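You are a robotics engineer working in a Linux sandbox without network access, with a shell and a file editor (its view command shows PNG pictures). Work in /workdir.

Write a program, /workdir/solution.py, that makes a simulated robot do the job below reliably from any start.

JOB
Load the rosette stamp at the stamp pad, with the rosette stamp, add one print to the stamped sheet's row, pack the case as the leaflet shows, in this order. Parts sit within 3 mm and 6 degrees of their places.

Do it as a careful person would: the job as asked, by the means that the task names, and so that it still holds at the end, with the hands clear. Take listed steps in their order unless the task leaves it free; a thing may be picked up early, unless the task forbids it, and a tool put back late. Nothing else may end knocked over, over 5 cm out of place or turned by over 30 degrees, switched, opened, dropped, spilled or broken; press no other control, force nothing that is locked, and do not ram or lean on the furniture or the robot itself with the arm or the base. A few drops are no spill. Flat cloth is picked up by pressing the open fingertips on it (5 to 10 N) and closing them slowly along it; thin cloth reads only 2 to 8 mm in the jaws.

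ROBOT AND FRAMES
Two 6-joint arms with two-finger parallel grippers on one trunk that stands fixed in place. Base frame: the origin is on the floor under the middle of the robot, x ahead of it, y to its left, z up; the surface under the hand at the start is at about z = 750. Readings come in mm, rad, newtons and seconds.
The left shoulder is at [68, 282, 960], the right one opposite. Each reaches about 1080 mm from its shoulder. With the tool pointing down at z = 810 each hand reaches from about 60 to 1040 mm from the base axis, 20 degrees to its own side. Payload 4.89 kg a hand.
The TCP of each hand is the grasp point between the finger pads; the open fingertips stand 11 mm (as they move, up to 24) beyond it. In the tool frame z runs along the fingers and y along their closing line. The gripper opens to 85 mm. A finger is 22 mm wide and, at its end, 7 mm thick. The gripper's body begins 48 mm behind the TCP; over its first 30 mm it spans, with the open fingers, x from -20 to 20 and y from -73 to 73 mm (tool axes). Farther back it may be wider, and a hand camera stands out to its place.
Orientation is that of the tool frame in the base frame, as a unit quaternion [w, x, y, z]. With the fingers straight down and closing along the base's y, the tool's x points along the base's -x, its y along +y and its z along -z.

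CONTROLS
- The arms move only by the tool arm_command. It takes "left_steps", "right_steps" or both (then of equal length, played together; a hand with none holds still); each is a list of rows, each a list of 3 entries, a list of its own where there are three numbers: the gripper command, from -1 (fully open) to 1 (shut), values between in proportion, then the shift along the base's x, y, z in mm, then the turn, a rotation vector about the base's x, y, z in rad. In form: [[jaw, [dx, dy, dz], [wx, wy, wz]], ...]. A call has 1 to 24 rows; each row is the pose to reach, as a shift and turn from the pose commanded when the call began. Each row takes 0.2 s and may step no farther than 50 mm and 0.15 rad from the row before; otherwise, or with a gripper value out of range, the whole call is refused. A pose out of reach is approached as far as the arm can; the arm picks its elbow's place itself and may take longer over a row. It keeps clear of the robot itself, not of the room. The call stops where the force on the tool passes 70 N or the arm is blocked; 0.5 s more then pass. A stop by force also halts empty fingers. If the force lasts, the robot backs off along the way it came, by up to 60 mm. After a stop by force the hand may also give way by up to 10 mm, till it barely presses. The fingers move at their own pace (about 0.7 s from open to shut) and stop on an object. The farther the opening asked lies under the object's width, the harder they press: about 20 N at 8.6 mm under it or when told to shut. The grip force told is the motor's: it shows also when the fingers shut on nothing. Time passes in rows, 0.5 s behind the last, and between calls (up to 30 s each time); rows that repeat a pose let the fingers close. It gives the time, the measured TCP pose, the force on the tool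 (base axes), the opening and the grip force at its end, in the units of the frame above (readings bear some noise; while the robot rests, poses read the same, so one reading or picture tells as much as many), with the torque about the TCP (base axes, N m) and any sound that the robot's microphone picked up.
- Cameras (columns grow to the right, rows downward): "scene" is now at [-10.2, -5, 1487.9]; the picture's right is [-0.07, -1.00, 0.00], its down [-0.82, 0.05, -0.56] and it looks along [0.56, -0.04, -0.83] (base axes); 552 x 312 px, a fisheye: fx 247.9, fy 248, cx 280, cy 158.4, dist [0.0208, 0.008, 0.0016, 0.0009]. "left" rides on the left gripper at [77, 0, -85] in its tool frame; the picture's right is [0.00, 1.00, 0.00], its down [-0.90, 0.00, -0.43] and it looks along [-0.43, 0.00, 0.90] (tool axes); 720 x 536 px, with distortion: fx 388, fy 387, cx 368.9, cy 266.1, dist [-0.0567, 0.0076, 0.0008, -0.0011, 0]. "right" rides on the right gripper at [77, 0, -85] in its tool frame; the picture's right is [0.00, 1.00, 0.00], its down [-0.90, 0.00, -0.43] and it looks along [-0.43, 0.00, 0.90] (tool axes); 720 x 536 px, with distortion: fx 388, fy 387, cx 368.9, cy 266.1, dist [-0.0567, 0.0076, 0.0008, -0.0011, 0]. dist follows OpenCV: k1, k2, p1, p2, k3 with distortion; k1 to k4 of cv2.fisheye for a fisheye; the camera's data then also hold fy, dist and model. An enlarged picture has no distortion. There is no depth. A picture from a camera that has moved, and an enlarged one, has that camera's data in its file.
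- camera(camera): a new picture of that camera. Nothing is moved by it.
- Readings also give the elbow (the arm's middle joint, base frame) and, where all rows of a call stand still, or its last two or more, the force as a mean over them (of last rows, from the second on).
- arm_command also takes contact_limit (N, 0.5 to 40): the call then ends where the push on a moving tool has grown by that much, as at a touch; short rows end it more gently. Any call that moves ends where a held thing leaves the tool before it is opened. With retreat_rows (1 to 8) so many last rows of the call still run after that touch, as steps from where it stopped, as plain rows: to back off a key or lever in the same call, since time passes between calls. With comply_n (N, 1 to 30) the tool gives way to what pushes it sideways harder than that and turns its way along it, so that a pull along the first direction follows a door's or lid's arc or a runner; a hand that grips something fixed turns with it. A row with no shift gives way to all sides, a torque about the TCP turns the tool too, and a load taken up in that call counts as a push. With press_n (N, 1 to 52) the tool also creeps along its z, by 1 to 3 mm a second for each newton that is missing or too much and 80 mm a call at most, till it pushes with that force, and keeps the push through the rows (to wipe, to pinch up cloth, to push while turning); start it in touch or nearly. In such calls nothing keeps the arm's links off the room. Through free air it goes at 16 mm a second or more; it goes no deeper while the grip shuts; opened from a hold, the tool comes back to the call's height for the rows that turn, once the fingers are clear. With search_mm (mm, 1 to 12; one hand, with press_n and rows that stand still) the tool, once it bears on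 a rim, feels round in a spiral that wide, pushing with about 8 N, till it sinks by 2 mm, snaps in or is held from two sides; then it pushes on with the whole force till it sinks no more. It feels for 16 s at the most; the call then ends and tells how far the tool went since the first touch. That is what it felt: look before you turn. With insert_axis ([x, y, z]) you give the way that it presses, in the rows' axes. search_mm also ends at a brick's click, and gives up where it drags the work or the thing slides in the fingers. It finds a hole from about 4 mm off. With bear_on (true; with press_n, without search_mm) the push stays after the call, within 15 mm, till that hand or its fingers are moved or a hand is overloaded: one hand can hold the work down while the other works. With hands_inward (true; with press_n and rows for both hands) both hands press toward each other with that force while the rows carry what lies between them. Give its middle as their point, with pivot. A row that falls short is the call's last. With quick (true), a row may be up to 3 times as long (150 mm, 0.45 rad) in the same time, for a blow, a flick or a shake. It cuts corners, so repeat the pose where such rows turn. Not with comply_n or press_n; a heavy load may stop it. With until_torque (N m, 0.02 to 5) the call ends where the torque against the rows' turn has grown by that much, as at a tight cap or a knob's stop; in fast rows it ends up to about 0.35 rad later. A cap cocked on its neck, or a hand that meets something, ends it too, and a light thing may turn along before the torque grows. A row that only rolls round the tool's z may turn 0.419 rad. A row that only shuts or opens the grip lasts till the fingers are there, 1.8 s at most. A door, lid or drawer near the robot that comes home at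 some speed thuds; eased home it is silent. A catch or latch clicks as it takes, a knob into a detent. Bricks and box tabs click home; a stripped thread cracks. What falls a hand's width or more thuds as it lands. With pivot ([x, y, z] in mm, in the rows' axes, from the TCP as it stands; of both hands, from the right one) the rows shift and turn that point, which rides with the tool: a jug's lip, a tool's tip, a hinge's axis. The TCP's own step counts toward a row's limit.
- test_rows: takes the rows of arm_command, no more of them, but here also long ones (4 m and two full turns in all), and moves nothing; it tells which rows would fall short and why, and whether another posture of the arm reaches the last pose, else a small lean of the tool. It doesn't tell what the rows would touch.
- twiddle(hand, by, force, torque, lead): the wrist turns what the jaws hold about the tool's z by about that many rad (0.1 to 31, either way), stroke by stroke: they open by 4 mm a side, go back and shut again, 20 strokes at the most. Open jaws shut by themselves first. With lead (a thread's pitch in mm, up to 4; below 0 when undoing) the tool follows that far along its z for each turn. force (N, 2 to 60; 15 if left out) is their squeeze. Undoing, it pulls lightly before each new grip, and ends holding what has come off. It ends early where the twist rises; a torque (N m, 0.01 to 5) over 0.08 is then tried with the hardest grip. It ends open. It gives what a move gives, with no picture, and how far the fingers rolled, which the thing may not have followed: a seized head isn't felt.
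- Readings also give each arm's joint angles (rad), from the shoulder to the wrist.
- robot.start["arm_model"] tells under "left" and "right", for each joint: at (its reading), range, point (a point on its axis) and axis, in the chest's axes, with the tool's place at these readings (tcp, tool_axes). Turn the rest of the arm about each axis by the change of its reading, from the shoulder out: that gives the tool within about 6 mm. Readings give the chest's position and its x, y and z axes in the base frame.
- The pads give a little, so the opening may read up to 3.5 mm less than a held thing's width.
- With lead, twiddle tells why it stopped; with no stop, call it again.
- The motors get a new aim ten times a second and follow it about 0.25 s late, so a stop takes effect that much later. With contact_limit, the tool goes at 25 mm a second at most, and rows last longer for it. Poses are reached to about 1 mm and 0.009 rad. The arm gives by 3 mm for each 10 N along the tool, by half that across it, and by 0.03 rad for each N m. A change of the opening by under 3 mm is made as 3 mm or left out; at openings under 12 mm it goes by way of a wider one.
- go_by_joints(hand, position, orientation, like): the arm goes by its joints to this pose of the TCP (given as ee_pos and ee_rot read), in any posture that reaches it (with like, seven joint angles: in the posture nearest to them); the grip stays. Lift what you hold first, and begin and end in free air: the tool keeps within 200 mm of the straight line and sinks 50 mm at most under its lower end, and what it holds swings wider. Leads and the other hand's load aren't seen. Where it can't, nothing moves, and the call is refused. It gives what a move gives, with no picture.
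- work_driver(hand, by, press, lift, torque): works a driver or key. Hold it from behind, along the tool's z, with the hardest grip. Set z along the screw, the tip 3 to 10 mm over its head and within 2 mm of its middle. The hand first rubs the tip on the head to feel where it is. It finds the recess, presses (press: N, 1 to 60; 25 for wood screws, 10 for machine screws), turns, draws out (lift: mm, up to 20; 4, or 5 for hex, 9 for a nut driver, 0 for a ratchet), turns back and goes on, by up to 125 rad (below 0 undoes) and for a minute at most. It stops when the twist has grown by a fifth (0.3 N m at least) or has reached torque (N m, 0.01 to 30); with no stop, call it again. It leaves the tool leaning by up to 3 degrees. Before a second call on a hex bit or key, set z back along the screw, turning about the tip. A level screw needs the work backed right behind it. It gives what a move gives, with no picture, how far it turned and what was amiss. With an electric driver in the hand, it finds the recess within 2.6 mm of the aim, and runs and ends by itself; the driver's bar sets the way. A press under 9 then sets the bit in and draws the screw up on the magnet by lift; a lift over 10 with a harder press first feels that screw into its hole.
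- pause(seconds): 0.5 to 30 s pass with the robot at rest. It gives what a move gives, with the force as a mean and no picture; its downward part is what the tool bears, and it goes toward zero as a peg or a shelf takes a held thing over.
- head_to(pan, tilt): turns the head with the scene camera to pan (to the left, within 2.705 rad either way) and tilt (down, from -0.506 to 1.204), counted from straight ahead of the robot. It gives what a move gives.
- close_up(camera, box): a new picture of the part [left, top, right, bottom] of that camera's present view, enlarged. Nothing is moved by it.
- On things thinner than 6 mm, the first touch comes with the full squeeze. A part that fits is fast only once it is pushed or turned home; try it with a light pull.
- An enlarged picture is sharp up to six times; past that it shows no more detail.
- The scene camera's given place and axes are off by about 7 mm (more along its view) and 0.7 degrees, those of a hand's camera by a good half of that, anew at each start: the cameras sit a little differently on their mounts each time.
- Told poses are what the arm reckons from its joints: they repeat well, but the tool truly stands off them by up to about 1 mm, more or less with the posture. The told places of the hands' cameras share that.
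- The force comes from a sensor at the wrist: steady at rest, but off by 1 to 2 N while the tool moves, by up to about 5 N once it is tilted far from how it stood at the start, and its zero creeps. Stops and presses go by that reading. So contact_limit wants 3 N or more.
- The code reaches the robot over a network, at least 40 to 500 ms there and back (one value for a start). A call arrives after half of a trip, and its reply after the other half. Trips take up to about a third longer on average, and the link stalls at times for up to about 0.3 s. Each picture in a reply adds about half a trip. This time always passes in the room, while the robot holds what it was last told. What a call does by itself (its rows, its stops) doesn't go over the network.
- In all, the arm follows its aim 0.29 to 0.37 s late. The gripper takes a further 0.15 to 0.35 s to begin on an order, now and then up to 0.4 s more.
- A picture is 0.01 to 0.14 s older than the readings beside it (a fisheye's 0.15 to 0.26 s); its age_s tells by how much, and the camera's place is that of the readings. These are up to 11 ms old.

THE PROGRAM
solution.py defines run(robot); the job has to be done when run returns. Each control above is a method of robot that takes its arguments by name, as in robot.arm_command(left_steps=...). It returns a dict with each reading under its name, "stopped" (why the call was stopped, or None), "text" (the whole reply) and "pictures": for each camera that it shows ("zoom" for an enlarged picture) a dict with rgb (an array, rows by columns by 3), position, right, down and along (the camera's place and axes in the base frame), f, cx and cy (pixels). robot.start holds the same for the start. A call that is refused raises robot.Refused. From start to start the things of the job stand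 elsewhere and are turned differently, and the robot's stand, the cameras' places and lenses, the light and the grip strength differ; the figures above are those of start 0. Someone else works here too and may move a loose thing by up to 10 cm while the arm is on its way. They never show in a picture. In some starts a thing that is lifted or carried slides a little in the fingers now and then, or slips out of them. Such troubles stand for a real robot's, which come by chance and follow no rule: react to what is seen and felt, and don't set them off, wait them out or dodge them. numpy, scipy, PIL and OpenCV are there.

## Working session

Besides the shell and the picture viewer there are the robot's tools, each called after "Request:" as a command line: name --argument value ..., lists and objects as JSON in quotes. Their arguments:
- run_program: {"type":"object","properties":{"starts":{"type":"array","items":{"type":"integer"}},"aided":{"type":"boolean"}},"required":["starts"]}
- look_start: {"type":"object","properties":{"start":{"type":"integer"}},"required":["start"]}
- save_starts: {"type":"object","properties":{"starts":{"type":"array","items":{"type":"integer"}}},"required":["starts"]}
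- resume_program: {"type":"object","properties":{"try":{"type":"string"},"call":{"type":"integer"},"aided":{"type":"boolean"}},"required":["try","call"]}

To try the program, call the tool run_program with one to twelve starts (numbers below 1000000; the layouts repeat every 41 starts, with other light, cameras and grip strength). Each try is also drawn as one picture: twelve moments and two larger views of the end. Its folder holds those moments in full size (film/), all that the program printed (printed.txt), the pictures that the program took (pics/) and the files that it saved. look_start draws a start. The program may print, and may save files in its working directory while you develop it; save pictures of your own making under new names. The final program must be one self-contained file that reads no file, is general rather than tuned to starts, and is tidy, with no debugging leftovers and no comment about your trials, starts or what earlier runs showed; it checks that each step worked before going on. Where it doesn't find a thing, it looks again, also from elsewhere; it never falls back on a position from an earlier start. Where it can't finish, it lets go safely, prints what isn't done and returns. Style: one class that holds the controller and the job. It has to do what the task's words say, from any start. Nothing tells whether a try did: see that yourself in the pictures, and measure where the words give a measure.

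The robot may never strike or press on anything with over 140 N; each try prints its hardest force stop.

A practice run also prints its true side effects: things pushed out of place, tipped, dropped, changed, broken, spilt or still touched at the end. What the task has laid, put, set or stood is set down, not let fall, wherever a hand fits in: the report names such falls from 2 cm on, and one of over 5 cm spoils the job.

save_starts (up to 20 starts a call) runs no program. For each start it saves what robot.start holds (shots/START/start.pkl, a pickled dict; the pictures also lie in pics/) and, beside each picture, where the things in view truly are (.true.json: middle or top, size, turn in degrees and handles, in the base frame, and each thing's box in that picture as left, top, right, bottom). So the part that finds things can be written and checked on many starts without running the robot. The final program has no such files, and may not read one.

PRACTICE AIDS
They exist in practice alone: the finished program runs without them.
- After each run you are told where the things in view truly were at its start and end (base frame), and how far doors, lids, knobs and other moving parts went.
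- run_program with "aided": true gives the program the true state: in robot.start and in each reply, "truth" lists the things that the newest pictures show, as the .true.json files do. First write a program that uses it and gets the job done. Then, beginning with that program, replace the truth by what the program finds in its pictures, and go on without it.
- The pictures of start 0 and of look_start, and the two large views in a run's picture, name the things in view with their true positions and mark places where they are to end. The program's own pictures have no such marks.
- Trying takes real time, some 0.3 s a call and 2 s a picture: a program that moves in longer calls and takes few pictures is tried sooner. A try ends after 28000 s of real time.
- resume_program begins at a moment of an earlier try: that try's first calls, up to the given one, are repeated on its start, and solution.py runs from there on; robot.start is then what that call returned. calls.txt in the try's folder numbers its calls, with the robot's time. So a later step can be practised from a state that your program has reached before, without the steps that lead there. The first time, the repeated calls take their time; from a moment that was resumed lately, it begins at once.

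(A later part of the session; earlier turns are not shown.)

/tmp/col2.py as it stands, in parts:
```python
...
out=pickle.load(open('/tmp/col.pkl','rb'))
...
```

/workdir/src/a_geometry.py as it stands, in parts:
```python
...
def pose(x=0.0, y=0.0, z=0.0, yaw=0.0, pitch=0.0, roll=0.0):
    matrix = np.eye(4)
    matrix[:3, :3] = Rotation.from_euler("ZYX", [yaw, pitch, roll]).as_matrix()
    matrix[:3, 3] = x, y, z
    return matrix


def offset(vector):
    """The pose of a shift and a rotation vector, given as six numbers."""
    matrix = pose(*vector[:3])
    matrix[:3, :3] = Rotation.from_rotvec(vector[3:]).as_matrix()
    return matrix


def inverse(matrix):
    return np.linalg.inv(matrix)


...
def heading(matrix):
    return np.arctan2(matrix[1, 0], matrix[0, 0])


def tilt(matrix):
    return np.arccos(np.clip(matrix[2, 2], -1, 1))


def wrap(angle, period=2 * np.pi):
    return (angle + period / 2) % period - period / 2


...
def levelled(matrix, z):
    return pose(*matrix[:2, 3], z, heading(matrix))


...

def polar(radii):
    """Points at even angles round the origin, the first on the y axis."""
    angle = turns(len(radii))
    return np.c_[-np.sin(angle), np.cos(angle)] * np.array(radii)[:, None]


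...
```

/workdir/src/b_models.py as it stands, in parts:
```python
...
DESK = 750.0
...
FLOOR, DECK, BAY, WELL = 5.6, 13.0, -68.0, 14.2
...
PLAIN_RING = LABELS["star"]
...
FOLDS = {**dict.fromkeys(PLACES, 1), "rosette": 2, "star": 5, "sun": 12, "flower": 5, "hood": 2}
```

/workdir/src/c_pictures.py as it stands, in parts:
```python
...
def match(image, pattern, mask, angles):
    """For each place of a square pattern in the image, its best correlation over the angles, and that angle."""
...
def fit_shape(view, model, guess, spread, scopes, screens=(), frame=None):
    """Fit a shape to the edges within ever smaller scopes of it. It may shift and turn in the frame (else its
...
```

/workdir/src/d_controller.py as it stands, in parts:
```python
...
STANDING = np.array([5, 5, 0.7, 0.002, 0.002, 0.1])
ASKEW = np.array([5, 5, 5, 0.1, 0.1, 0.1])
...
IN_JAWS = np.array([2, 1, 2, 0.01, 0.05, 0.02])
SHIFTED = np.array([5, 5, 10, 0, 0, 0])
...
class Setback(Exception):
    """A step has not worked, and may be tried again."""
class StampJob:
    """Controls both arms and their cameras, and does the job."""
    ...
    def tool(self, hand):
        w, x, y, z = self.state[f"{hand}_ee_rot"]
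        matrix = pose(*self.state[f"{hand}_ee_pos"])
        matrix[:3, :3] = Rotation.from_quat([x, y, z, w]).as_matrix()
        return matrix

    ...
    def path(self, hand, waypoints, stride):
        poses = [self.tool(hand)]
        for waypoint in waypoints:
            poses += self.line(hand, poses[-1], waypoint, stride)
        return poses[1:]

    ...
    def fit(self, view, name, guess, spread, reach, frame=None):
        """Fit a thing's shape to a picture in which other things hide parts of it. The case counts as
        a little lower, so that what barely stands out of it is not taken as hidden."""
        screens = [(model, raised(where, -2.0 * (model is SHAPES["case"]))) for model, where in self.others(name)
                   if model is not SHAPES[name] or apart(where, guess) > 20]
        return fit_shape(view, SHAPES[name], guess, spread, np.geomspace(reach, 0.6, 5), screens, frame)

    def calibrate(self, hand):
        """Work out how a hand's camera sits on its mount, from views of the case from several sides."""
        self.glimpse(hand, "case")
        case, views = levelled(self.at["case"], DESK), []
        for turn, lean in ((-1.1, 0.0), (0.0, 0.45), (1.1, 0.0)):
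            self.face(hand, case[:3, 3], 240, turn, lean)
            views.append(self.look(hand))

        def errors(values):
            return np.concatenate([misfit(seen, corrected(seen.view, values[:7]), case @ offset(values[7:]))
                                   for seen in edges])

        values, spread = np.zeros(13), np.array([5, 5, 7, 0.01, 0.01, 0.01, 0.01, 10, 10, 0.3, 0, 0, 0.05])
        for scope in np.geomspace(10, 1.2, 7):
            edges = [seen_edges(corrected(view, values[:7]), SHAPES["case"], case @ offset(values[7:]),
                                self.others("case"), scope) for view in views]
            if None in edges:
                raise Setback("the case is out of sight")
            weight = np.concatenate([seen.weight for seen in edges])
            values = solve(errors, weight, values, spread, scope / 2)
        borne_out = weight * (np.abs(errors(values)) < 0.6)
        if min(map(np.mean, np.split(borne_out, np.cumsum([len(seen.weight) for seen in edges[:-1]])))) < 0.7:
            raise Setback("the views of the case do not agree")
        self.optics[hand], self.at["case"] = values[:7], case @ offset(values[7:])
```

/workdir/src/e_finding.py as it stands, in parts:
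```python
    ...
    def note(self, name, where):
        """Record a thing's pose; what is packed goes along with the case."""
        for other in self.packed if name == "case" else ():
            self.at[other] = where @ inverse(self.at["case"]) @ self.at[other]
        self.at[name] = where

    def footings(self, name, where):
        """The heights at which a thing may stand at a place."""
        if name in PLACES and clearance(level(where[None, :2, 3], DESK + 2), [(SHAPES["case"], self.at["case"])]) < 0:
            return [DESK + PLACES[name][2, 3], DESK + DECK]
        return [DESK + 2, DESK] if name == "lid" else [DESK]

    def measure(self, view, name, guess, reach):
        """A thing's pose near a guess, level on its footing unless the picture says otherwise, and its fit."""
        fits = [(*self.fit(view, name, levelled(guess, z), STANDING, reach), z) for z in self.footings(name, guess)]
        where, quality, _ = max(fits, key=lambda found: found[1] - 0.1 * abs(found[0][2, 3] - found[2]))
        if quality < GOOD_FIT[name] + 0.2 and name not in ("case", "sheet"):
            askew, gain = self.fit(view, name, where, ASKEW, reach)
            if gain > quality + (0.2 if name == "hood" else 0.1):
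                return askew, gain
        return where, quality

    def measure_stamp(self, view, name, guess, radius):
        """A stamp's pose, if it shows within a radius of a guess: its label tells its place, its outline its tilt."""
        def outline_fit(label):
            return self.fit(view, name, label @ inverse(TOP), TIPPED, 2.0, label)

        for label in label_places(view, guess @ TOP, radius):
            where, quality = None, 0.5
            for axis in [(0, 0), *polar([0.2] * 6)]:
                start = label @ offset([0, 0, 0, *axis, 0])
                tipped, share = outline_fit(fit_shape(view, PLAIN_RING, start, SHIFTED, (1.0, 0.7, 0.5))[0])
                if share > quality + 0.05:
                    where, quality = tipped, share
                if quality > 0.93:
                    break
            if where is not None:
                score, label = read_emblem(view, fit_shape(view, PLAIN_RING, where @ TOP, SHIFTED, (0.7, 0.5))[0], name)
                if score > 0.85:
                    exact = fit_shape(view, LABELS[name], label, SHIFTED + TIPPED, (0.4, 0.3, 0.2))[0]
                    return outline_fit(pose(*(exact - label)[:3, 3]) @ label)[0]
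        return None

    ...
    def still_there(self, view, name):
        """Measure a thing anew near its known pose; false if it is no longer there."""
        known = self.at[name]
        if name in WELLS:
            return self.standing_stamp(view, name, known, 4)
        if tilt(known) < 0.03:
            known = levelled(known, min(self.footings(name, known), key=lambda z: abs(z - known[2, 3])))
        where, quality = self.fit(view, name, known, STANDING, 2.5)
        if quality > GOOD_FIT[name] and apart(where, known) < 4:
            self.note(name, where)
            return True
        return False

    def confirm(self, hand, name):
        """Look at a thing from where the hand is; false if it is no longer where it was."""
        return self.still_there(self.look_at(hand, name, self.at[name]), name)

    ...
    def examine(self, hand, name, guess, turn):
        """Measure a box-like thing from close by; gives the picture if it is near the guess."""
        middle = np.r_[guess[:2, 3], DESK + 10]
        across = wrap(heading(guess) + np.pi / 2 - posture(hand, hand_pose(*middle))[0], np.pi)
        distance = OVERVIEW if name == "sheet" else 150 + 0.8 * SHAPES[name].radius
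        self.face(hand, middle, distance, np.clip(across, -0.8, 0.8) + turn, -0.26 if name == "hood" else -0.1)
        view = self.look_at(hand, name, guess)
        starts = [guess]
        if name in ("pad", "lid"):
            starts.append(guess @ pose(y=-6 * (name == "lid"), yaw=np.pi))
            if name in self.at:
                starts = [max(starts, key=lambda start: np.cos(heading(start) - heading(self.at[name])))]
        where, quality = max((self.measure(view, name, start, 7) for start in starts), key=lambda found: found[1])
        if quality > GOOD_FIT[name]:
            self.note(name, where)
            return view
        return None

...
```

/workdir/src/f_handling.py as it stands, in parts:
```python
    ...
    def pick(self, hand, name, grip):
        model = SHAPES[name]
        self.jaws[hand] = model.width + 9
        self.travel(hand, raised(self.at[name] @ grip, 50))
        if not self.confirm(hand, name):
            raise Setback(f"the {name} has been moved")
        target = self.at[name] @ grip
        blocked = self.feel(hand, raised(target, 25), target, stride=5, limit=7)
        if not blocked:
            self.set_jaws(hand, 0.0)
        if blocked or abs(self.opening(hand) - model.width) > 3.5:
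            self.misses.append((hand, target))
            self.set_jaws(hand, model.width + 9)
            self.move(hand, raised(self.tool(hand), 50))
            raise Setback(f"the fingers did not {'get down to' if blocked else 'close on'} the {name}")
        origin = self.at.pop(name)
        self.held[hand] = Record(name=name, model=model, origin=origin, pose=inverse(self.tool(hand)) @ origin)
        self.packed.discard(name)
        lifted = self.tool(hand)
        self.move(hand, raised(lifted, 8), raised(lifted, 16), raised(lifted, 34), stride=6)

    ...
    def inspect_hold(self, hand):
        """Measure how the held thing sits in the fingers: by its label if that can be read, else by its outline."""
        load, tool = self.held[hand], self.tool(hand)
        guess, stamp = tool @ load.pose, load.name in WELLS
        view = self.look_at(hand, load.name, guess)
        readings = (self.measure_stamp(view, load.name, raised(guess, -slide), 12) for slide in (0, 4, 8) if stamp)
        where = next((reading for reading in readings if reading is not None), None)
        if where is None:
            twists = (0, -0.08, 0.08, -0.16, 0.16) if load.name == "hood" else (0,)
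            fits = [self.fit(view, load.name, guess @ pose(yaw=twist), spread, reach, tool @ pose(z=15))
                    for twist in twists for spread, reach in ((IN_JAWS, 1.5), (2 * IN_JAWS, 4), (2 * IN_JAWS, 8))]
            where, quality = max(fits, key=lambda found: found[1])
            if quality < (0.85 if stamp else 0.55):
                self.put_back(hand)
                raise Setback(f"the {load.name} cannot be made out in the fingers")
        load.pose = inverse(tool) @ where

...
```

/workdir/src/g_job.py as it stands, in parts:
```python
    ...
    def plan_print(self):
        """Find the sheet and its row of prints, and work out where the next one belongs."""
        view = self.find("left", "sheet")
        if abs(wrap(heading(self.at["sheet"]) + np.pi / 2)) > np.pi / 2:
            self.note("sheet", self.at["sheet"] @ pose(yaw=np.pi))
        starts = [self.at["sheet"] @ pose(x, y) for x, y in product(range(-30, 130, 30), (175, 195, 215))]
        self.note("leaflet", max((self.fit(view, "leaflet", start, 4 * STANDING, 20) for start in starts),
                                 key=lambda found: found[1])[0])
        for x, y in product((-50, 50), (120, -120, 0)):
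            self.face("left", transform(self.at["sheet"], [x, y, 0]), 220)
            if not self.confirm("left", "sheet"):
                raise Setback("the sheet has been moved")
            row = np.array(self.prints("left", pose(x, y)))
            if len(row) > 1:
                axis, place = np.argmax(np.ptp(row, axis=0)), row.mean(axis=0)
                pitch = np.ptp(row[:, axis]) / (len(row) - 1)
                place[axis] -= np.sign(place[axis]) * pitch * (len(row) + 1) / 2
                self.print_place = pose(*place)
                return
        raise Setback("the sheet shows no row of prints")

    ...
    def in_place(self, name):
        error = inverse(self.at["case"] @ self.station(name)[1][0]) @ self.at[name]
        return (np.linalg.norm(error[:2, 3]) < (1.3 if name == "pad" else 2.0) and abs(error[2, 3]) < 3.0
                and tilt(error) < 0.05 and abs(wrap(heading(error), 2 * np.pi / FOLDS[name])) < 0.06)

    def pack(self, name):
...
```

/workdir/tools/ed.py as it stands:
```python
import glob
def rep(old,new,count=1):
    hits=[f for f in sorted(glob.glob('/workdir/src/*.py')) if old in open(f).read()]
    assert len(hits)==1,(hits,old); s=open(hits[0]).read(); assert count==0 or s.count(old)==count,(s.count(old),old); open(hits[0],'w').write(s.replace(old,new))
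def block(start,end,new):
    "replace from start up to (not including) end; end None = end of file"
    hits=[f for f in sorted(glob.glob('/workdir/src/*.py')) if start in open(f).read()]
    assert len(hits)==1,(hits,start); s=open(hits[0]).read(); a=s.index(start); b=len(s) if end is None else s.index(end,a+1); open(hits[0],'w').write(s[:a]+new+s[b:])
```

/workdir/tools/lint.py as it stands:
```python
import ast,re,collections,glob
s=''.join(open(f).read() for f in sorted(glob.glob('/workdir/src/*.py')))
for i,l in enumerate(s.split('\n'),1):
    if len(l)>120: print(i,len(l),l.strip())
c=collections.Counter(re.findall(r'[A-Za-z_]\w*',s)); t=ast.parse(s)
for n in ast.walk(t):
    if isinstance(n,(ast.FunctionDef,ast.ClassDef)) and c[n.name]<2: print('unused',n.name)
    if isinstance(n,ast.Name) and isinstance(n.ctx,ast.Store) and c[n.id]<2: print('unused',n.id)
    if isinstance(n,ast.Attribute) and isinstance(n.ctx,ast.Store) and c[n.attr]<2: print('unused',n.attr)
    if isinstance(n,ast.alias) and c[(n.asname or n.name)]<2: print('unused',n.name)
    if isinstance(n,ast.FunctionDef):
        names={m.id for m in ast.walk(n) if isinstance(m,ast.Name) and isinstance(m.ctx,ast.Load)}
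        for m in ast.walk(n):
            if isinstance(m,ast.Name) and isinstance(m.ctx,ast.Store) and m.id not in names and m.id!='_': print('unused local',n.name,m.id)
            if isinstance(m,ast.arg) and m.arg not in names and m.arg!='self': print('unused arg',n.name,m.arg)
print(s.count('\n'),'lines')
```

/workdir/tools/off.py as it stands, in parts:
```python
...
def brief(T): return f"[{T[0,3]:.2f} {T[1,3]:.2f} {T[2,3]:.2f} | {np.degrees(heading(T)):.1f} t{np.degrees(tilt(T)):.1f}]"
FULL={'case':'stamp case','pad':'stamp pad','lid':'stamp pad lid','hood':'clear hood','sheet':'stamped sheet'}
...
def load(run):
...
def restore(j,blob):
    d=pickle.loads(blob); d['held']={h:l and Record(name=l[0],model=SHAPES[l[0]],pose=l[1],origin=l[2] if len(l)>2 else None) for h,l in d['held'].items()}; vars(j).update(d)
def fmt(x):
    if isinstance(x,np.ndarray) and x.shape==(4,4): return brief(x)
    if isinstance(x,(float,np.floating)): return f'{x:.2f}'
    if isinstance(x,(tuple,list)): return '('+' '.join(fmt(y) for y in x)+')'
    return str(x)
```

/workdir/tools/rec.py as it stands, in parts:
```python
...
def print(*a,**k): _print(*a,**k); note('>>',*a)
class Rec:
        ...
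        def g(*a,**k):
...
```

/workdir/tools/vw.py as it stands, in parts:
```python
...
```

View /tmp/m.png

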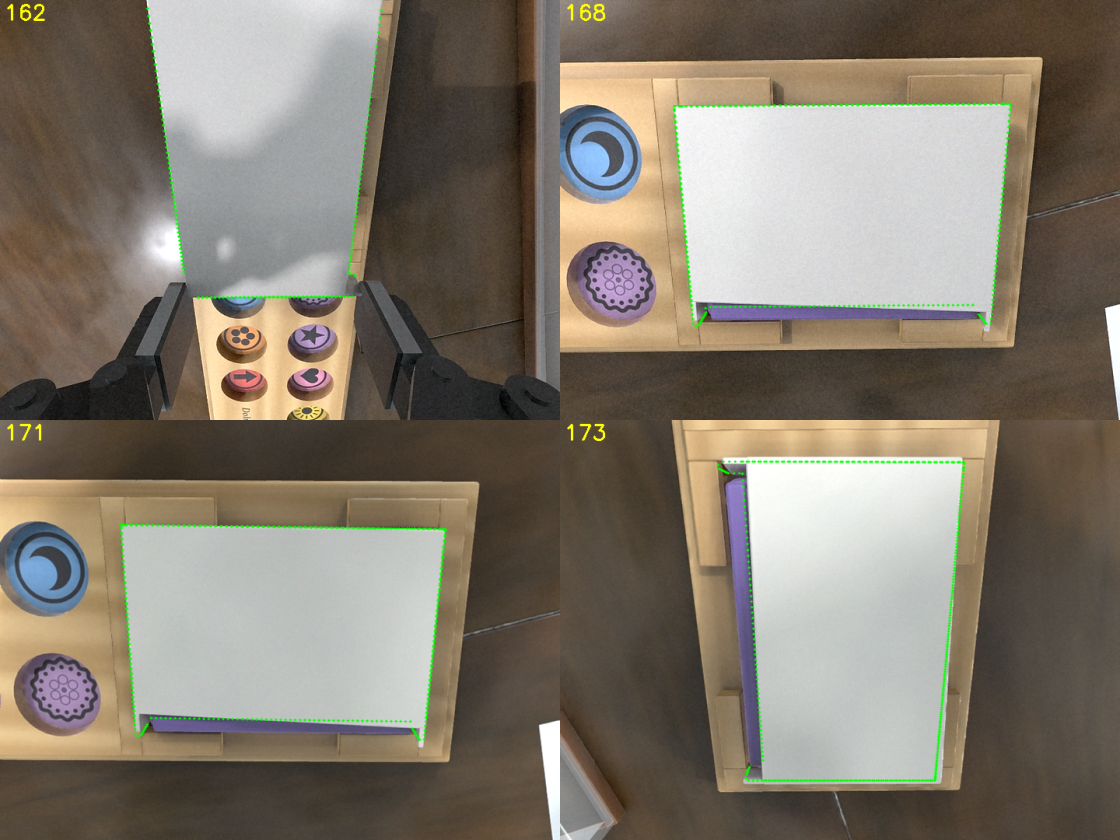

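```bash
cd /workdir && python3 tools/vw.py 024_start106 2 500 166:pad 168:pad 170:pad 174:pad; grep -h "PLACED pad\|PLACED lid" runs/02[1-4]_*/trace.txt | awk '{print $4,$5,$6,$7,$8,$9}' | sort | cut -c1-40 | paste - - - - | head -40
```

```text
lid False [ 0.33 -0.17 5.37]	lid False [-0.06 2.03 0.6 ]	lid True [ 0.01 1.1 -0.52]	lid True [ 0.19 -0.05 0.76]
lid True [ 0.2 -0.12 0.82]	lid True [ 0.22 -0.03 0.87]	lid True [ 0.31 -0.12 0.9	lid True [ 0.32 -0.04 0.79]
lid True [ 0.36 -0.38 0.66]	lid True [ 0.38 -0.26 0.87]	lid True [ 0.4 -0.17 0.99]	lid True [ 0.53 -0.13 1.07]
lid True [ 0.69 -0.14 0.72]	lid True [-0.03 0.34 0.71] -0.13	lid True [-0.04 0.97 1.39] -0.11	lid True [-0.08 0.08 0.79] -0.19
lid True [-0.18 1.19 -0.54] 0.01	lid True [-0.22 0.23 0.81] -0.17	lid True [-0.27 0.35 -0.2 ]	lid True [-0.37 0.61 0.84] -0.38
lid True [-0.39 0.66 0.52] -0.16	lid True [-0.42 0.27 0.81] -0.37	lid True [-0.51 1.37 1.67] 0.13	lid True [-0.63 0.26 0.85] 0.04
lid True [-0.63 1.07 1.38] -0.01	lid True [-0.64 0.57 0.85] 0.05	lid True [-0.66 0.48 0.82] -0.08	lid True [-0.66 0.88 0.81] -0.09
lid True [-0.74 0.36 0.83] -0.56	lid True [-0.74 0.61 1.11] -0.55	lid True [-0.75 0.48 0.9 ]	lid True [-0.85 0.22 0.72] -0.08
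lid True [0.03 1.63 0.79] -0.17	lid True [0.05 0.21 0.78] -0.24	lid True [0.05 0.33 1.1 ]	lid True [0.08 0.57 1.17] -0.11
lid True [0.1 0.24 0.77] 0.05	lid True [0.1 0.5 1.06] 0.08	lid True [0.13 0.14 0.94] 0.02	lid True [0.14 0.51 0.92] -0.23
lid True [0.14 0.61 0.93] -0.23	lid True [0.14 1.16 0.5 ]	lid True [0.16 0.47 0.83] 0.05	lid True [0.16 0.61 0.52] -0.10
lid True [0.16 1.88 0.81] -0.17	lid True [0.17 1.31 1.56] -0.04	lid True [0.18 0.14 0.89] 0.64	lid True [0.22 0.02 0.82] 0.38
lid True [0.24 0.2 0.81] -0.14	lid True [0.24 0.26 0.87] -0.21	lid True [0.25 0.68 0.82] -0.29	lid True [0.25 1.2 0.95] -0.07
lid True [0.26 0.14 0.9 ]	lid True [0.26 0.23 0.71] -0.13	lid True [0.26 0.89 0.77] -0.10	lid True [0.27 0.2 0.78] -0.08
lid True [0.28 0.58 0.79] -0.29	lid True [0.29 0.01 0.82] 0.16	lid True [0.29 0.63 0.67] -0.29	lid True [0.29 0.82 0.63] -0.11
lid True [0.3 0.04 0.72] 0.01	lid True [0.31 0.33 0.77] -0.24	lid True [0.32 0.26 0.95] 0.04	lid True [0.32 0.29 0.76] -0.32
lid True [0.32 0.55 1.06] -0.14	lid True [0.32 1. 0.84] -0.31	lid True [0.33 0.83 0.46] 0.01	lid True [0.35 0.51 0.89] -0.05
lid True [0.36 0.21 1.25] 0.00	lid True [0.36 0.52 0.85] 0.01	lid True [0.39 0.33 0.7 ]	lid True [0.39 0.87 0.9 ]
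lid True [0.43 0.92 0.76] -0.22	lid True [0.47 0.73 0.61] -0.24	lid True [0.48 0.49 0.72] -0.29	lid True [0.49 0.63 0.76] -0.23
lid True [0.54 0.36 0.91] -0.04	lid True [0.58 0.24 0.57] -0.05	lid True [0.62 0.74 0.59] 0.04	lid True [0.68 0.18 0.76] 0.03
lid True [0.69 0.75 0.76] 0.06	lid True [0.79 0.12 0.85] 0.36	lid True [0.79 0.47 0.75] 0.04	lid True [1.01 0.91 1.31] -0.06
pad False [-0.51 1.31 0.19] 0.11	pad False [-0.93 0.96 0.59] 0.10	pad False [0.99 1.2 0.56] 0.71	pad False [1.26 0.36 0.59] -0.21
pad False [1.39 0.07 0.33] 0.24	pad True [ 0.01 -0.57 0.65]	pad True [ 0.2 -0.11 0.71]	pad True [ 0.23 -0.42 0.74]
pad True [ 0.36 -0.08 0.66]	pad True [ 0.4 -0.44 0.45]	pad True [ 0.47 -1.12 0.66]	pad True [ 0.51 -0.74 0.66]
pad True [ 0.59 -0.25 0.66]	pad True [ 0.63 -0.05 0.57]	pad True [ 0.65 -0.03 0.67]	pad True [ 0.82 -0.85 0.52]
pad True [-0.15 0.17 0.58] -0.33	pad True [-0.2 0.54 0.6 ]	pad True [-0.21 1.09 0.39] -0.13	pad True [-0.21 1.11 0.64] -0.15
pad True [-0.26 0.29 0.55] 0.15	pad True [-0.26 0.75 0.51] -0.04	pad True [-0.27 0.66 0.31] -0.01	pad True [-0.29 -0.37 0.82] -0.07
pad True [-0.33 -0.23 0.7 ]	pad True [-0.33 0.89 0.65] -0.01	pad True [-0.57 0.17 0.71] -0.21	pad True [-0.6 -0.5 0.56] -0.07
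pad True [-0.68 0.42 0.77] -0.15	pad True [-0.79 -0.12 0.73] -0.21	pad True [-0.98 0.23 0.77] -0.06	pad True [0. 0.65 0.63] 0.44
pad True [0.04 0.51 0.53] -0.41	pad True [0.08 0.42 0.69] 0.31	pad True [0.17 0.12 0.6 ]	pad True [0.17 0.19 0.27] 0.27
pad True [0.22 0.7 0.52] 0.28	pad True [0.24 0.11 0.88] 0.34	pad True [0.3 0.18 0.6 ]	pad True [0.32 0.23 0.59] -0.43
pad True [0.55 0.18 0.18] 0.28	pad True [0.69 0.38 0.88] -0.08	pad True [0.76 0.23 0.61] 0.07	pad True [0.76 0.41 0.28] -0.03
pad True [0.79 0.23 0.58] -0.23	pad True [0.84 0.17 0.52] -0.07	pad True [0.95 0.01 0.7 ]	
```

View /tmp/m.png

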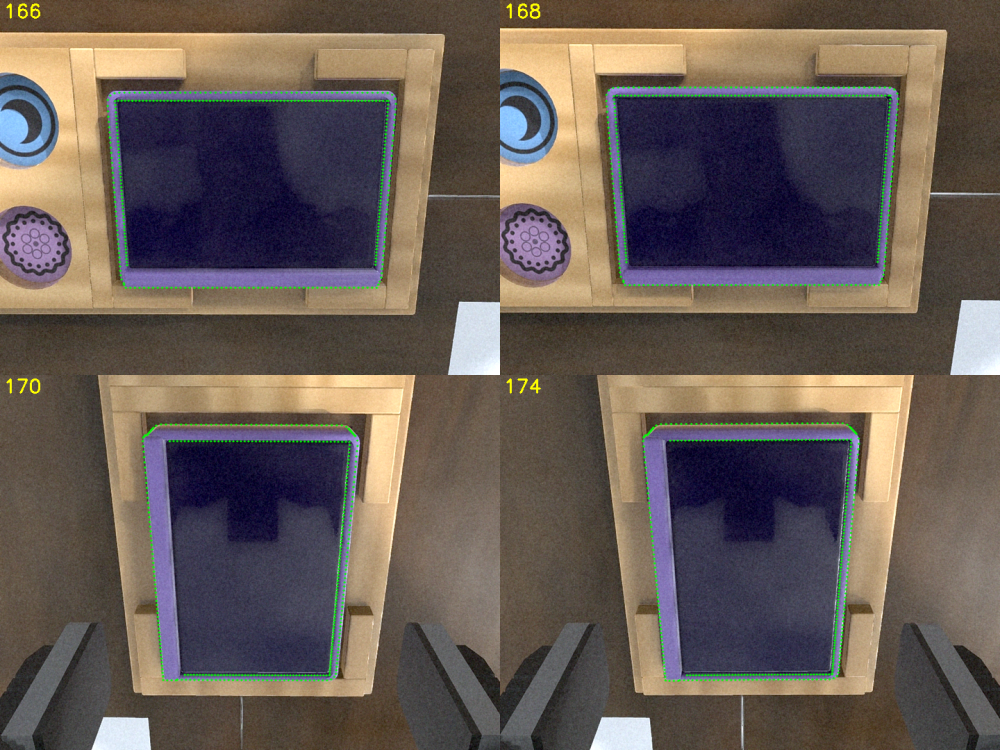

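```bash
cd /workdir && cat > /tmp/trk.py <<'E'
import pickle,glob,numpy as np
np.set_printoptions(precision=2,suppress=True,linewidth=200)
S=[]
for f in sorted(glob.glob('/workdir/runs/02[34]_*/log.pkl')):
    log,_=pickle.load(open(f,'rb')); st=dict(log[0][2]); seq={'left':[],'right':[]}
    for n,a,r in log[1:]:
        if n=='arm_command':
            h='left' if 'left_steps' in a else 'right'; rows=a[h+'_steps']
            d=np.array(r[h+'_ee_pos'])-st[h+'_ee_pos']; c=np.array(rows[-1][1])
            seq[h].append((d-c,c,bool(r.get('stopped')),'contact_limit' in a,len(rows),np.array(r[h+'_ee_pos']),np.array(r[h+'_joint angles'])-st[h+'_joint angles']))
        st.update(r)
    S.append(seq)
pickle.dump(S,open('/tmp/trk.pkl','wb'))
E
python3 /tmp/trk.py; cat > /tmp/trk2.py <<'E'
import pickle,numpy as np
np.set_printoptions(precision=2,suppress=True,linewidth=200)
S=pickle.load(open('/tmp/trk.pkl','rb'))
for hand in('left','right'):
  for stopped in (False,True):
    X=[];Y=[]
    for seq in S:
        q=seq[hand]
        for k in range(4,len(q)):
            e,c,stop,lim,n,p,_=q[k]
            if lim and stop==stopped and n in(7,8,17) and not any(x[2] for x in q[k-3:k]):
                Y.append(e[:2]); X.append([x[0][:2] for x in q[k-4:k]])
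    X=np.array(X);Y=np.array(Y)
    print(hand,'stopped',stopped,len(Y),'mean',Y.mean(0),'sd',Y.std(0),'prev sd',X[:,-1].std(0),X[:,-1].mean(0))
    for ax in(0,1):
        A=np.c_[X[:,1:,ax],np.ones(len(X))]; w=np.linalg.lstsq(A,Y[:,ax],rcond=None)[0]; print('  ',ax,w,(Y[:,ax]-A@w).std().round(2))
# cumulated error over unstopped stretches
for hand in('left','right'):
    D={k:[] for k in(1,2,3,5,8)}
    for seq in S:
        q=[x for x in seq[hand]]
        for k in range(len(q)):
            for m in D:
                w=q[k:k+m]
                if len(w)==m and not any(x[2] for x in w) and all(np.abs(x[0]).max()<3 for x in w) and np.abs(w[0][1]).max()>3: D[m].append(sum(x[0] for x in w))
    for m in D: print(hand,m,len(D[m]),np.std(D[m],0))
E
python3 /tmp/trk2.py
```

```text
left stopped False 76 mean [0.05 0.02] sd [0.33 0.31] prev sd [0.37 0.3 ] [ 0.1  -0.07]
   0 [-0.16 -0.48 -0.55  0.05] 0.29
   1 [ 0.01 -0.15 -0.53 -0.01] 0.28
left stopped True 63 mean [ 0.08 -0.22] sd [0.38 0.37] prev sd [0.37 0.4 ] [0.11 0.08]
   0 [-0.3  -0.86 -0.84  0.18] 0.26
   1 [-0.19 -0.46 -0.7  -0.16] 0.3
right stopped False 117 mean [0.03 0.05] sd [0.36 0.34] prev sd [0.37 0.35] [ 0.16 -0.02]
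   0 [-0.27 -0.3  -0.52  0.07] 0.32
   1 [-0.1  -0.35 -0.63  0.03] 0.28
right stopped True 62 mean [ 0.12 -0.03] sd [0.37 0.39] prev sd [0.41 0.42] [0.11 0.01]
   0 [-0.19 -0.25 -0.64  0.16] 0.3
   1 [-0.3  -0.34 -0.65 -0.02] 0.32
left 1 1949 [0.34 0.33 0.46]
left 2 1812 [0.37 0.36 0.74]
left 3 1694 [0.37 0.37 1.08]
left 5 1518 [0.37 0.38 1.43]
left 8 1069 [0.4  0.37 1.42]
right 1 1905 [0.37 0.34 0.41]
right 2 1794 [0.38 0.38 0.47]
right 3 1691 [0.38 0.38 0.55]
right 5 1576 [0.39 0.39 0.61]
right 8 1330 [0.41 0.39 0.6 ]
```

```bash
cd /workdir && cat > /tmp/t1.py <<'E'
import sys; sys.path.insert(0,'/workdir/tools')
from off import *
j,log,V,X=load('024_start106')
for k in(170,190,174):
    v=V[k](); known=levelled(j.at['pad'],DESK+FLOOR)
    for reach in(1.0,1.5,2.5,4): print(k,reach,fmt(j.fit(v,'pad',known,STANDING,reach)))
j,log,V,X=load('024_start103')
for k in(168,171,173,175):
    v=V[k](); restore(j,X[k+1]); g=j.at['lid']; print(k,brief(g))
    for p,r in((0,0),(0.1,0),(-0.1,0),(0,0.1),(0,-0.1)):
        for reach in (3,7):
            T,q=j.fit(v,'lid',g@pose(pitch=p,roll=r),ASKEW,reach); print('   ',p,r,reach,brief(T),round(q,2),end='')
        print()
E
python3 /tmp/t1.py; grep -v ">>" runs/024_start108/trace.txt | grep -B3 -A3 "SETB" | cut -c1-150 | head -50
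```

```text
170 1.0 ([631.79 -171.48 754.83 | -89.4 t0.0] 0.69)
170 1.5 ([631.79 -171.48 754.84 | -89.4 t0.0] 0.69)
170 2.5 ([631.81 -171.44 755.42 | -89.4 t0.0] 0.63)
170 4 ([631.27 -171.88 756.92 | -89.3 t0.0] 0.89)
190 1.0 ([632.18 -170.79 754.90 | -89.4 t0.0] 0.72)
190 1.5 ([632.18 -170.79 754.90 | -89.4 t0.0] 0.72)
190 2.5 ([632.18 -170.74 755.33 | -89.4 t0.0] 0.63)
190 4 ([631.70 -171.13 756.89 | -89.5 t0.0] 0.84)
174 1.0 ([631.88 -171.67 756.82 | -89.3 t0.0] 0.97)
174 1.5 ([631.88 -171.67 756.80 | -89.3 t0.0] 0.97)
174 2.5 ([631.88 -171.67 756.79 | -89.3 t0.0] 0.97)
174 4 ([631.88 -171.67 756.79 | -89.3 t0.0] 0.97)
168 [615.47 -124.76 763.34 | -105.3 t0.0]
    0 0 3 [615.50 -124.72 764.28 | -105.4 t7.3] 0.98    0 0 7 [615.50 -124.72 764.28 | -105.4 t7.3] 0.99
    0.1 0 3 [615.50 -124.72 764.31 | -105.4 t7.4] 0.99    0.1 0 7 [615.50 -124.72 764.31 | -105.4 t7.4] 0.98
    -0.1 0 3 [615.45 -124.77 763.57 | -105.3 t1.5] 0.84    -0.1 0 7 [615.45 -124.78 763.60 | -105.3 t1.7] 0.85
    0 0.1 3 [615.52 -124.72 764.27 | -105.4 t7.3] 0.99    0 0.1 7 [615.52 -124.72 764.27 | -105.4 t7.3] 0.99
    0 -0.1 3 [615.49 -124.71 764.29 | -105.4 t7.4] 0.99    0 -0.1 7 [615.48 -124.71 764.29 | -105.4 t7.4] 0.99
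171 [615.75 -124.20 762.84 | -105.8 t0.0]
    0 0 3 [615.79 -124.06 764.14 | -105.7 t7.1] 0.98    0 0 7 [615.79 -124.06 764.15 | -105.7 t7.1] 0.98
    0.1 0 3 [615.79 -124.06 764.17 | -105.7 t7.2] 0.98    0.1 0 7 [615.79 -124.06 764.17 | -105.7 t7.2] 0.98
    -0.1 0 3 [615.77 -124.25 762.94 | -105.9 t1.7] 0.86    -0.1 0 7 [615.77 -124.25 762.94 | -105.9 t1.7] 0.86
    0 0.1 3 [615.81 -124.07 764.13 | -105.7 t7.0] 0.98    0 0.1 7 [615.81 -124.07 764.13 | -105.7 t7.0] 0.98
    0 -0.1 3 [615.78 -124.06 764.16 | -105.7 t7.1] 0.98    0 -0.1 7 [615.78 -124.06 764.15 | -105.7 t7.1] 0.98
173 [615.75 -124.20 762.84 | -105.8 t0.0]
    0 0 3 [615.18 -124.40 764.30 | -105.7 t7.4] 0.98    0 0 7 [615.18 -124.40 764.30 | -105.7 t7.4] 0.98
    0.1 0 3 [615.18 -124.40 764.29 | -105.7 t7.5] 0.98    0.1 0 7 [615.18 -124.40 764.29 | -105.7 t7.5] 0.98
    -0.1 0 3 [615.18 -124.40 764.30 | -105.7 t7.3] 0.98    -0.1 0 7 [615.18 -124.40 764.30 | -105.7 t7.3] 0.98
    0 0.1 3 [615.19 -124.40 764.30 | -105.7 t7.4] 0.98    0 0.1 7 [615.19 -124.40 764.30 | -105.7 t7.4] 0.98
    0 -0.1 3 [615.17 -124.39 764.29 | -105.7 t7.4] 0.98    0 -0.1 7 [615.17 -124.39 764.29 | -105.7 t7.4] 0.98
175 [615.44 -124.33 762.66 | -105.8 t0.0]
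    0 0 3 [615.49 -124.19 764.10 | -105.7 t7.1] 0.99    0 0 7 [615.49 -124.19 764.10 | -105.7 t7.1] 0.99
    0.1 0 3 [615.48 -124.19 764.13 | -105.7 t7.2] 0.99    0.1 0 7 [615.48 -124.19 764.13 | -105.7 t7.2] 0.99
    -0.1 0 3 [615.46 -124.39 762.76 | -105.9 t2.2] 0.86    -0.1 0 7 [615.46 -124.39 762.75 | -105.9 t2.1] 0.86
    0 0.1 3 [615.50 -124.20 764.09 | -105.7 t7.0] 0.99    0 0.1 7 [615.50 -124.20 764.09 | -105.7 t7.0] 0.99
    0 -0.1 3 [615.48 -124.18 764.11 | -105.7 t7.1] 0.99    0 -0.1 7 [615.48 -124.18 764.11 | -105.7 t7.1] 0.99
#121 t234 grip pad ('left', [0.0, -0.0, 0.0], [-0.0, 0.0, 23.0])
#123 t238  still pad True [537.8 -57.5 750.7 | -25.2 t0.0] 1.00 true [538.0, -58.0] 750.0 -25.0 t0
   #127 STOP stopped in row 13 (left hand): the held thing left the tool; the commanded pose is now the measured one
#127 SETBACK the pad slipped out of the fingers
#130 t258 exam pad False guess [657.1 -176.0 750.0 | -91.0 t0.0] 0.40 true [603.0, -143.0] 750.0 -91.0 t15
#134 t265 exam pad False guess [660.1 -179.0 750.0 | -90.0 t0.0] 0.41 true [603.0, -143.0] 750.0 -91.0 t15
#136 t269 exam pad True [603.5 -141.5 757.0 | -91.1 t5.7] 0.80 true [603.0, -143.0] 750.0 -91.0 t15
--
#138 t273  still pad True [603.5 -142.3 756.5 | -91.0 t5.7] 0.65 true [603.0, -143.0] 750.0 -91.0 t15
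#143 t283  still case True [658.1 -249.0 750.2 | -93.8 t0.0] 0.99 true [658.0, -249.0] 750.0 -94.0 t0
#146 t291  feel True [ -12.67 -282.91  -11.69] [-0.3  0.2  0.4]
#148 SETBACK the pad cannot be made out in the fingers
#150 t298 exam pad True [603.0 -141.1 757.4 | -91.3 t7.3] 0.80 true [602.0, -142.0] 750.0 -91.0 t15
#150 t298 grip pad ('right', [180.0, -0.0, 0.0], [0.0, -0.0, 23.0])
#152 t303  still pad True [602.3 -141.9 757.0 | -91.2 t7.3] 0.70 true [602.0, -142.0] 750.0 -91.0 t15
#157 t313  still case True [658.0 -248.9 750.1 | -93.8 t0.0] 1.00 true [658.0, -249.0] 750.0 -94.0 t0
#160 t320  feel True [ -13.07 -282.51  -10.69] [0.  0.  0.5]
#162 SETBACK the pad cannot be made out in the fingers
#164 t328 exam pad True [602.9 -141.1 757.3 | -91.4 t7.8] 0.81 true [602.0, -142.0] 750.0 -91.0 t15
#164 t328 grip pad ('right', [180.0, -0.0, 0.0], [0.0, -0.0, 23.0])
#166 t333  still pad True [602.8 -141.9 757.3 | -91.3 t7.8] 0.72 true [602.0, -142.0] 750.0 -91.0 t15
   #170 STOP stopped in row 7 (right hand): the held thing left the tool; the commanded pose is now the measured one
#170 SETBACK the pad slipped out of the fingers
#172 t347 exam pad True [660.3 -179.6 756.4 | -93.8 t0.0] 0.96 true [661.0, -180.0] 756.0 -94.0 t0
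#172 t347 grip pad ('right', [180.0, -0.0, 0.0], [0.0, -0.0, 23.0])
#174 t352  still pad True [660.8 -178.2 755.0 | -93.7 t0.0] 0.71 true [661.0, -180.0] 756.0 -94.0 t0
```

```bash
cd /workdir && cp -r src /tmp/src_024 && cat > /tmp/e.py <<'E'
from ed import *
rep('''    def calibrate(self, hand):''','''    def best_fit(self, view, name, starts, spread, reaches, frame=None):
        """The best of the fits from several starts; a later one has to be clearly better."""
        best = starts[0], 0.0
        for start, reach in product(starts, reaches):
            where, quality = self.fit(view, name, start, spread, reach, frame)
            if quality > best[1] + 0.04:
                best = where, quality
            if best[1] > 0.93:
                break
        return best

    def calibrate(self, hand):''')
rep('''def polar(radii):''','''def tipped(matrix, pivot, axes):
    """A pose turned about a pivot's origin by each of some rotation vectors in the pivot's x and y."""
    return [pivot @ offset([0, 0, 0, x, y, 0]) @ inverse(pivot) @ matrix for x, y in axes]


def polar(radii):''')
block('''    def measure(self, view, name, guess, reach):''','''    def measure_stamp(''','''    def measure(self, view, name, guess):
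        """A thing's pose near a guess, level on its footing unless the picture says otherwise, and its fit."""
        fits = [(*self.fit(view, name, levelled(guess, z), STANDING, 7), z) for z in self.footings(name, guess)]
        where, quality, _ = max(fits, key=lambda found: found[1] - 0.1 * abs(found[0][2, 3] - found[2]))
        if quality < 0.93 and name not in ("case", "sheet"):
            starts = tipped(where, where @ pose(z=12), [(0, 0), *polar([0.13] * 4), *polar([0.28] * 8)])
            askew, gain = self.best_fit(view, name, starts, ASKEW, [7])
            if gain > quality + (0.2 if name == "hood" else 0.06):
                return askew, gain
        return where, quality

''')
rep('''self.measure(view, name, start, 7) for''','''self.measure(view, name, start) for''')
rep('''            for axis in [(0, 0), *polar([0.2] * 6)]:
                start = label @ offset([0, 0, 0, *axis, 0])
                tipped, share = outline_fit(fit_shape(view, PLAIN_RING, start, SHIFTED, (1.0, 0.7, 0.5))[0])
                if share > quality + 0.05:
                    where, quality = tipped, share
''','''            for start in tipped(label, label, [(0, 0), *polar([0.2] * 6)]):
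                fitted, share = outline_fit(fit_shape(view, PLAIN_RING, start, SHIFTED, (1.0, 0.7, 0.5))[0])
                if share > quality + 0.05:
                    where, quality = fitted, share
''')
rep('''        where, quality = self.fit(view, name, known, STANDING, 2.5)
''','''        where, quality = self.best_fit(view, name, [known], STANDING, (2.5, 4))
''')
rep('''        self.note("leaflet", max((self.fit(view, "leaflet", start, 4 * STANDING, 20) for start in starts),
                                 key=lambda found: found[1])[0])
''','''        self.note("leaflet", self.best_fit(view, "leaflet", starts, 4 * STANDING, [20])[0])
''')
block('''            twists = (0, -0.08''','''            if quality < (0.85 if stamp''','''            pads = tool @ pose(z=15)
            starts = tipped(guess, pads, [(0, pitch) for pitch in (0, -0.12, 0.12, -0.24, 0.24)])
            if load.name == "hood":
                starts += [guess @ pose(yaw=twist) for twist in (-0.08, 0.08, -0.16, 0.16)]
            where, quality = self.best_fit(view, load.name, starts, 2 * IN_JAWS, (1.5, 4, 8), pads)
''')
rep('''        return (np.linalg.norm(error[:2, 3]) < (1.3 if name == "pad" else 2.0) and abs(error[2, 3]) < 3.0
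                and tilt(error) < 0.05 and abs(wrap(heading(error), 2 * np.pi / FOLDS[name])) < 0.06)
''','''        room_for_lid = name != "pad" or np.abs(error[:2, 3]).max() < 1.5
        return (room_for_lid and np.linalg.norm(error[:2, 3]) < 2.2 and abs(error[2, 3]) < 3.0
                and tilt(error) < 0.05 and abs(wrap(heading(error), 2 * np.pi / FOLDS[name])) < 0.06)
''')
rep('''        if not self.confirm(hand, name):
            raise Setback(f"the {name} has been moved")
        target = self.at[name] @ grip
''','''        unmoved = self.confirm(hand, name)
        target = self.at[name] @ grip
        if not unmoved:
            self.misses.append((hand, target))
            raise Setback(f"the {name} is not where it was seen")
''')
E
cd tools && PYTHONPATH=. python3 /tmp/e.py; cd ..; python3 tools/lint.py
cat > /tmp/reg.py <<'E'
import sys; sys.path.insert(0,'/workdir/tools')
from off import *
import os,re,time
from multiprocessing import Pool
def one(run):
    j,log,V,X=load(run); out=[]
    for l in open(f'/workdir/runs/{run}/trace.txt'):
        m=re.match(r'#(\d+) t\d+ +(exam|hold|still) (pad|lid|hood) (True|False)?',l)
        if not m: continue
        k,kind,n=int(m[1]),m[2],m[3]
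        if k not in V or k+1 not in X: continue
        v=V[k](); r=v.reply; t=[x for x in r.get('truth') or [] if x['name']==FULL[n]]; t=t[0] if t else {'tilt':-1}
        t0=time.time()
        if kind=='hold':
            l_=j.held[v.hand]; j.look_at=lambda *a:v; j.put_back=lambda h:None; q=[0]
            f=StampJob.best_fit
            def bf(*a,**kw): r=f(j,*a,**kw); q[0]=r[1]; return r
            j.best_fit=bf
            try: j.inspect_hold(v.hand)
            except Setback: pass
            del j.best_fit
            new=v.tool@l_.pose; restore(j,X[k+1]); old=v.tool@j.held[v.hand].pose; q=q[0]
        elif kind=='exam':
            restore(j,X[k+1])
            if m[4]=='False': continue
            old=j.at[n]; new,q=j.measure(v,n,old)
        else:
            ok=j.still_there(v,n); new=j.at[n]; restore(j,X[k+1]); old=j.at[n]; q=float(ok)
        d=inverse(old)@new
        out.append((run,k,kind,n,np.linalg.norm(d[:3,3]),np.degrees(np.linalg.norm(Rotation.from_matrix(d[:3,:3]).as_rotvec())),q,np.degrees(tilt(old)),np.degrees(tilt(new)),t['tilt'],time.time()-t0,d[:3,3]))
    return out
if __name__=='__main__':
    runs=[os.path.basename(d) for d in sorted(glob.glob('/workdir/runs/'+sys.argv[1]))]
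    A=sum(Pool(6).map(one,runs),[]); print(len(A),'max time',max(a[10] for a in A))
    for a in A:
        if a[4]>0.6 or a[5]>0.7 or a[6]<0.7 or abs(a[8]-a[9])>2.5 and a[9]>=0: print(*a[:4],'d%.2f a%.1f q%.2f tilt old %.1f new %.1f true %d'%a[4:10],a[11])
E
nproc; OMP_NUM_THREADS=1 timeout 560 python3 /tmp/reg.py '02[34]_*'
```

```text
unused __init__
1360 lines
2
586 max time 7.2669677734375
023_start18 174 still lid d0.00 a0.0 q0.00 tilt old 0.0 new 0.0 true 0 [ 0.  0. -0.]
023_start26 58 exam pad d0.66 a0.6 q0.95 tilt old 0.0 new 0.6 true 0 [-0.14 -0.12  0.63]
023_start28 135 exam pad d0.25 a1.4 q0.98 tilt old 0.0 new 1.4 true 0 [0.02 0.1  0.23]
023_start30 65 hold pad d0.78 a1.3 q0.91 tilt old 1.1 new 0.4 true 0 [-0.33 -0.15 -0.69]
023_start32 121 exam pad d0.19 a0.8 q0.95 tilt old 0.0 new 0.8 true 0 [-0.06 -0.06  0.17]
023_start34 122 exam pad d0.15 a0.9 q0.95 tilt old 0.0 new 0.9 true 0 [-0.04 -0.14  0.03]
023_start34 293 hold hood d0.07 a0.0 q0.67 tilt old 0.4 new 0.4 true 0 [-0.07  0.01  0.01]
023_start35 58 exam pad d0.29 a1.6 q0.97 tilt old 0.0 new 1.6 true 0 [-0.01 -0.01  0.29]
023_start36 126 still pad d0.00 a0.0 q0.00 tilt old 0.0 new 0.0 true 0 [0. 0. 0.]
023_start36 148 exam pad d0.11 a0.8 q0.92 tilt old 0.7 new 1.3 true 0 [-0.02  0.09 -0.05]
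024_start100 122 exam pad d0.66 a1.9 q0.95 tilt old 0.0 new 2.0 true 0 [-0.15 -0.17  0.62]
024_start101 136 exam pad d0.31 a1.2 q0.98 tilt old 0.0 new 1.2 true 0 [0.03 0.02 0.31]
024_start103 168 exam lid d0.94 a7.3 q0.99 tilt old 0.0 new 7.3 true 7 [-0.05  0.02  0.94]
024_start103 171 exam lid d1.32 a7.1 q0.98 tilt old 0.0 new 7.1 true 7 [-0.15  0.    1.31]
024_start103 173 still lid d0.00 a0.0 q0.00 tilt old 0.0 new 0.0 true 7 [-0.  0.  0.]
024_start103 175 exam lid d1.45 a7.1 q0.99 tilt old 0.0 new 7.1 true 7 [-0.15  0.01  1.44]
024_start103 177 still lid d0.00 a0.0 q0.00 tilt old 0.0 new 0.0 true 7 [ 0. -0.  0.]
024_start103 179 exam lid d1.37 a7.1 q0.99 tilt old 0.0 new 7.1 true 7 [-0.14  0.    1.36]
024_start103 181 still lid d0.00 a0.0 q0.00 tilt old 0.0 new 0.0 true 7 [-0.  0.  0.]
024_start103 183 exam lid d1.41 a7.1 q0.98 tilt old 0.0 new 7.1 true 7 [-0.14  0.    1.4 ]
024_start103 185 still lid d0.00 a0.0 q0.00 tilt old 0.0 new 0.0 true 7 [-0.  0.  0.]
024_start103 187 exam lid d1.46 a7.1 q0.99 tilt old 0.0 new 7.1 true 7 [-0.16 -0.01  1.45]
024_start103 189 still lid d0.00 a0.0 q0.00 tilt old 0.0 new 0.0 true 7 [-0.  0. -0.]
024_start103 191 exam lid d1.36 a7.1 q0.99 tilt old 0.0 new 7.1 true 7 [-0.14  0.01  1.35]
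024_start103 193 still lid d0.00 a0.0 q0.00 tilt old 0.0 new 0.0 true 7 [-0.  0.  0.]
024_start103 195 exam lid d1.45 a7.0 q0.99 tilt old 0.0 new 7.0 true 7 [-0.15 -0.    1.44]
024_start103 197 still lid d0.00 a0.0 q0.00 tilt old 0.0 new 0.0 true 7 [0. 0. 0.]
024_start104 135 exam pad d0.69 a0.2 q1.00 tilt old 0.0 new 0.2 true 0 [0.07 0.03 0.68]
024_start105 134 exam pad d0.29 a2.0 q0.95 tilt old 0.0 new 2.0 true 0 [-0.09 -0.28  0.04]
024_start105 149 exam pad d0.17 a1.0 q0.97 tilt old 0.0 new 1.1 true 0 [ 0.02 -0.17  0.04]
024_start106 170 still pad d0.82 a0.0 q1.00 tilt old 0.0 new 0.0 true 0 [ 0.37 -0.38  0.63]
024_start106 190 still pad d0.74 a0.2 q1.00 tilt old 0.0 new 0.0 true 0 [0.32 0.01 0.67]
024_start107 135 exam pad d0.77 a1.8 q0.97 tilt old 0.0 new 1.8 true 0 [-0.01 -0.43  0.65]
024_start108 121 exam pad d0.35 a1.5 q0.95 tilt old 0.0 new 1.5 true 0 [-0.12 -0.16  0.29]
024_start108 136 exam pad d1.97 a8.8 q0.97 tilt old 5.7 new 14.4 true 15 [0.29 1.33 1.43]
024_start108 138 still pad d0.00 a0.0 q1.00 tilt old 5.7 new 5.7 true 15 [0. 0. 0.]
024_start108 150 exam pad d1.22 a6.5 q0.91 tilt old 7.3 new 13.8 true 15 [0.16 0.99 0.69]
024_start108 152 still pad d0.00 a0.0 q1.00 tilt old 7.3 new 7.3 true 15 [0. 0. 0.]
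024_start108 164 exam pad d1.01 a5.5 q0.94 tilt old 7.8 new 13.4 true 15 [0.17 0.84 0.52]
024_start108 166 still pad d0.00 a0.0 q1.00 tilt old 7.8 new 7.8 true 15 [-0.  0. -0.]
024_start109 69 exam pad d0.11 a0.8 q0.97 tilt old 1.3 new 0.8 true 0 [ 0.06 -0.09  0.02]
024_start109 141 hold pad d0.02 a0.2 q0.64 tilt old 1.0 new 1.0 true 0 [-0.    0.02  0.01]
024_start110 57 exam lid d4.65 a8.1 q1.00 tilt old 0.0 new 8.0 true 8 [-0.64  0.27  4.6 ]
024_start110 60 still lid d0.00 a0.0 q0.00 tilt old 0.0 new 0.0 true 8 [0. 0. 0.]
024_start111 58 exam pad d0.08 a1.9 q0.96 tilt old 0.0 new 1.9 true 0 [-0.02 -0.06 -0.05]
024_start111 60 still pad d0.00 a0.0 q0.00 tilt old 0.0 new 0.0 true 0 [0. 0. 0.]
024_start111 141 hold pad d0.74 a1.4 q0.82 tilt old 1.1 new 0.3 true 0 [-0.42  0.18 -0.58]
```

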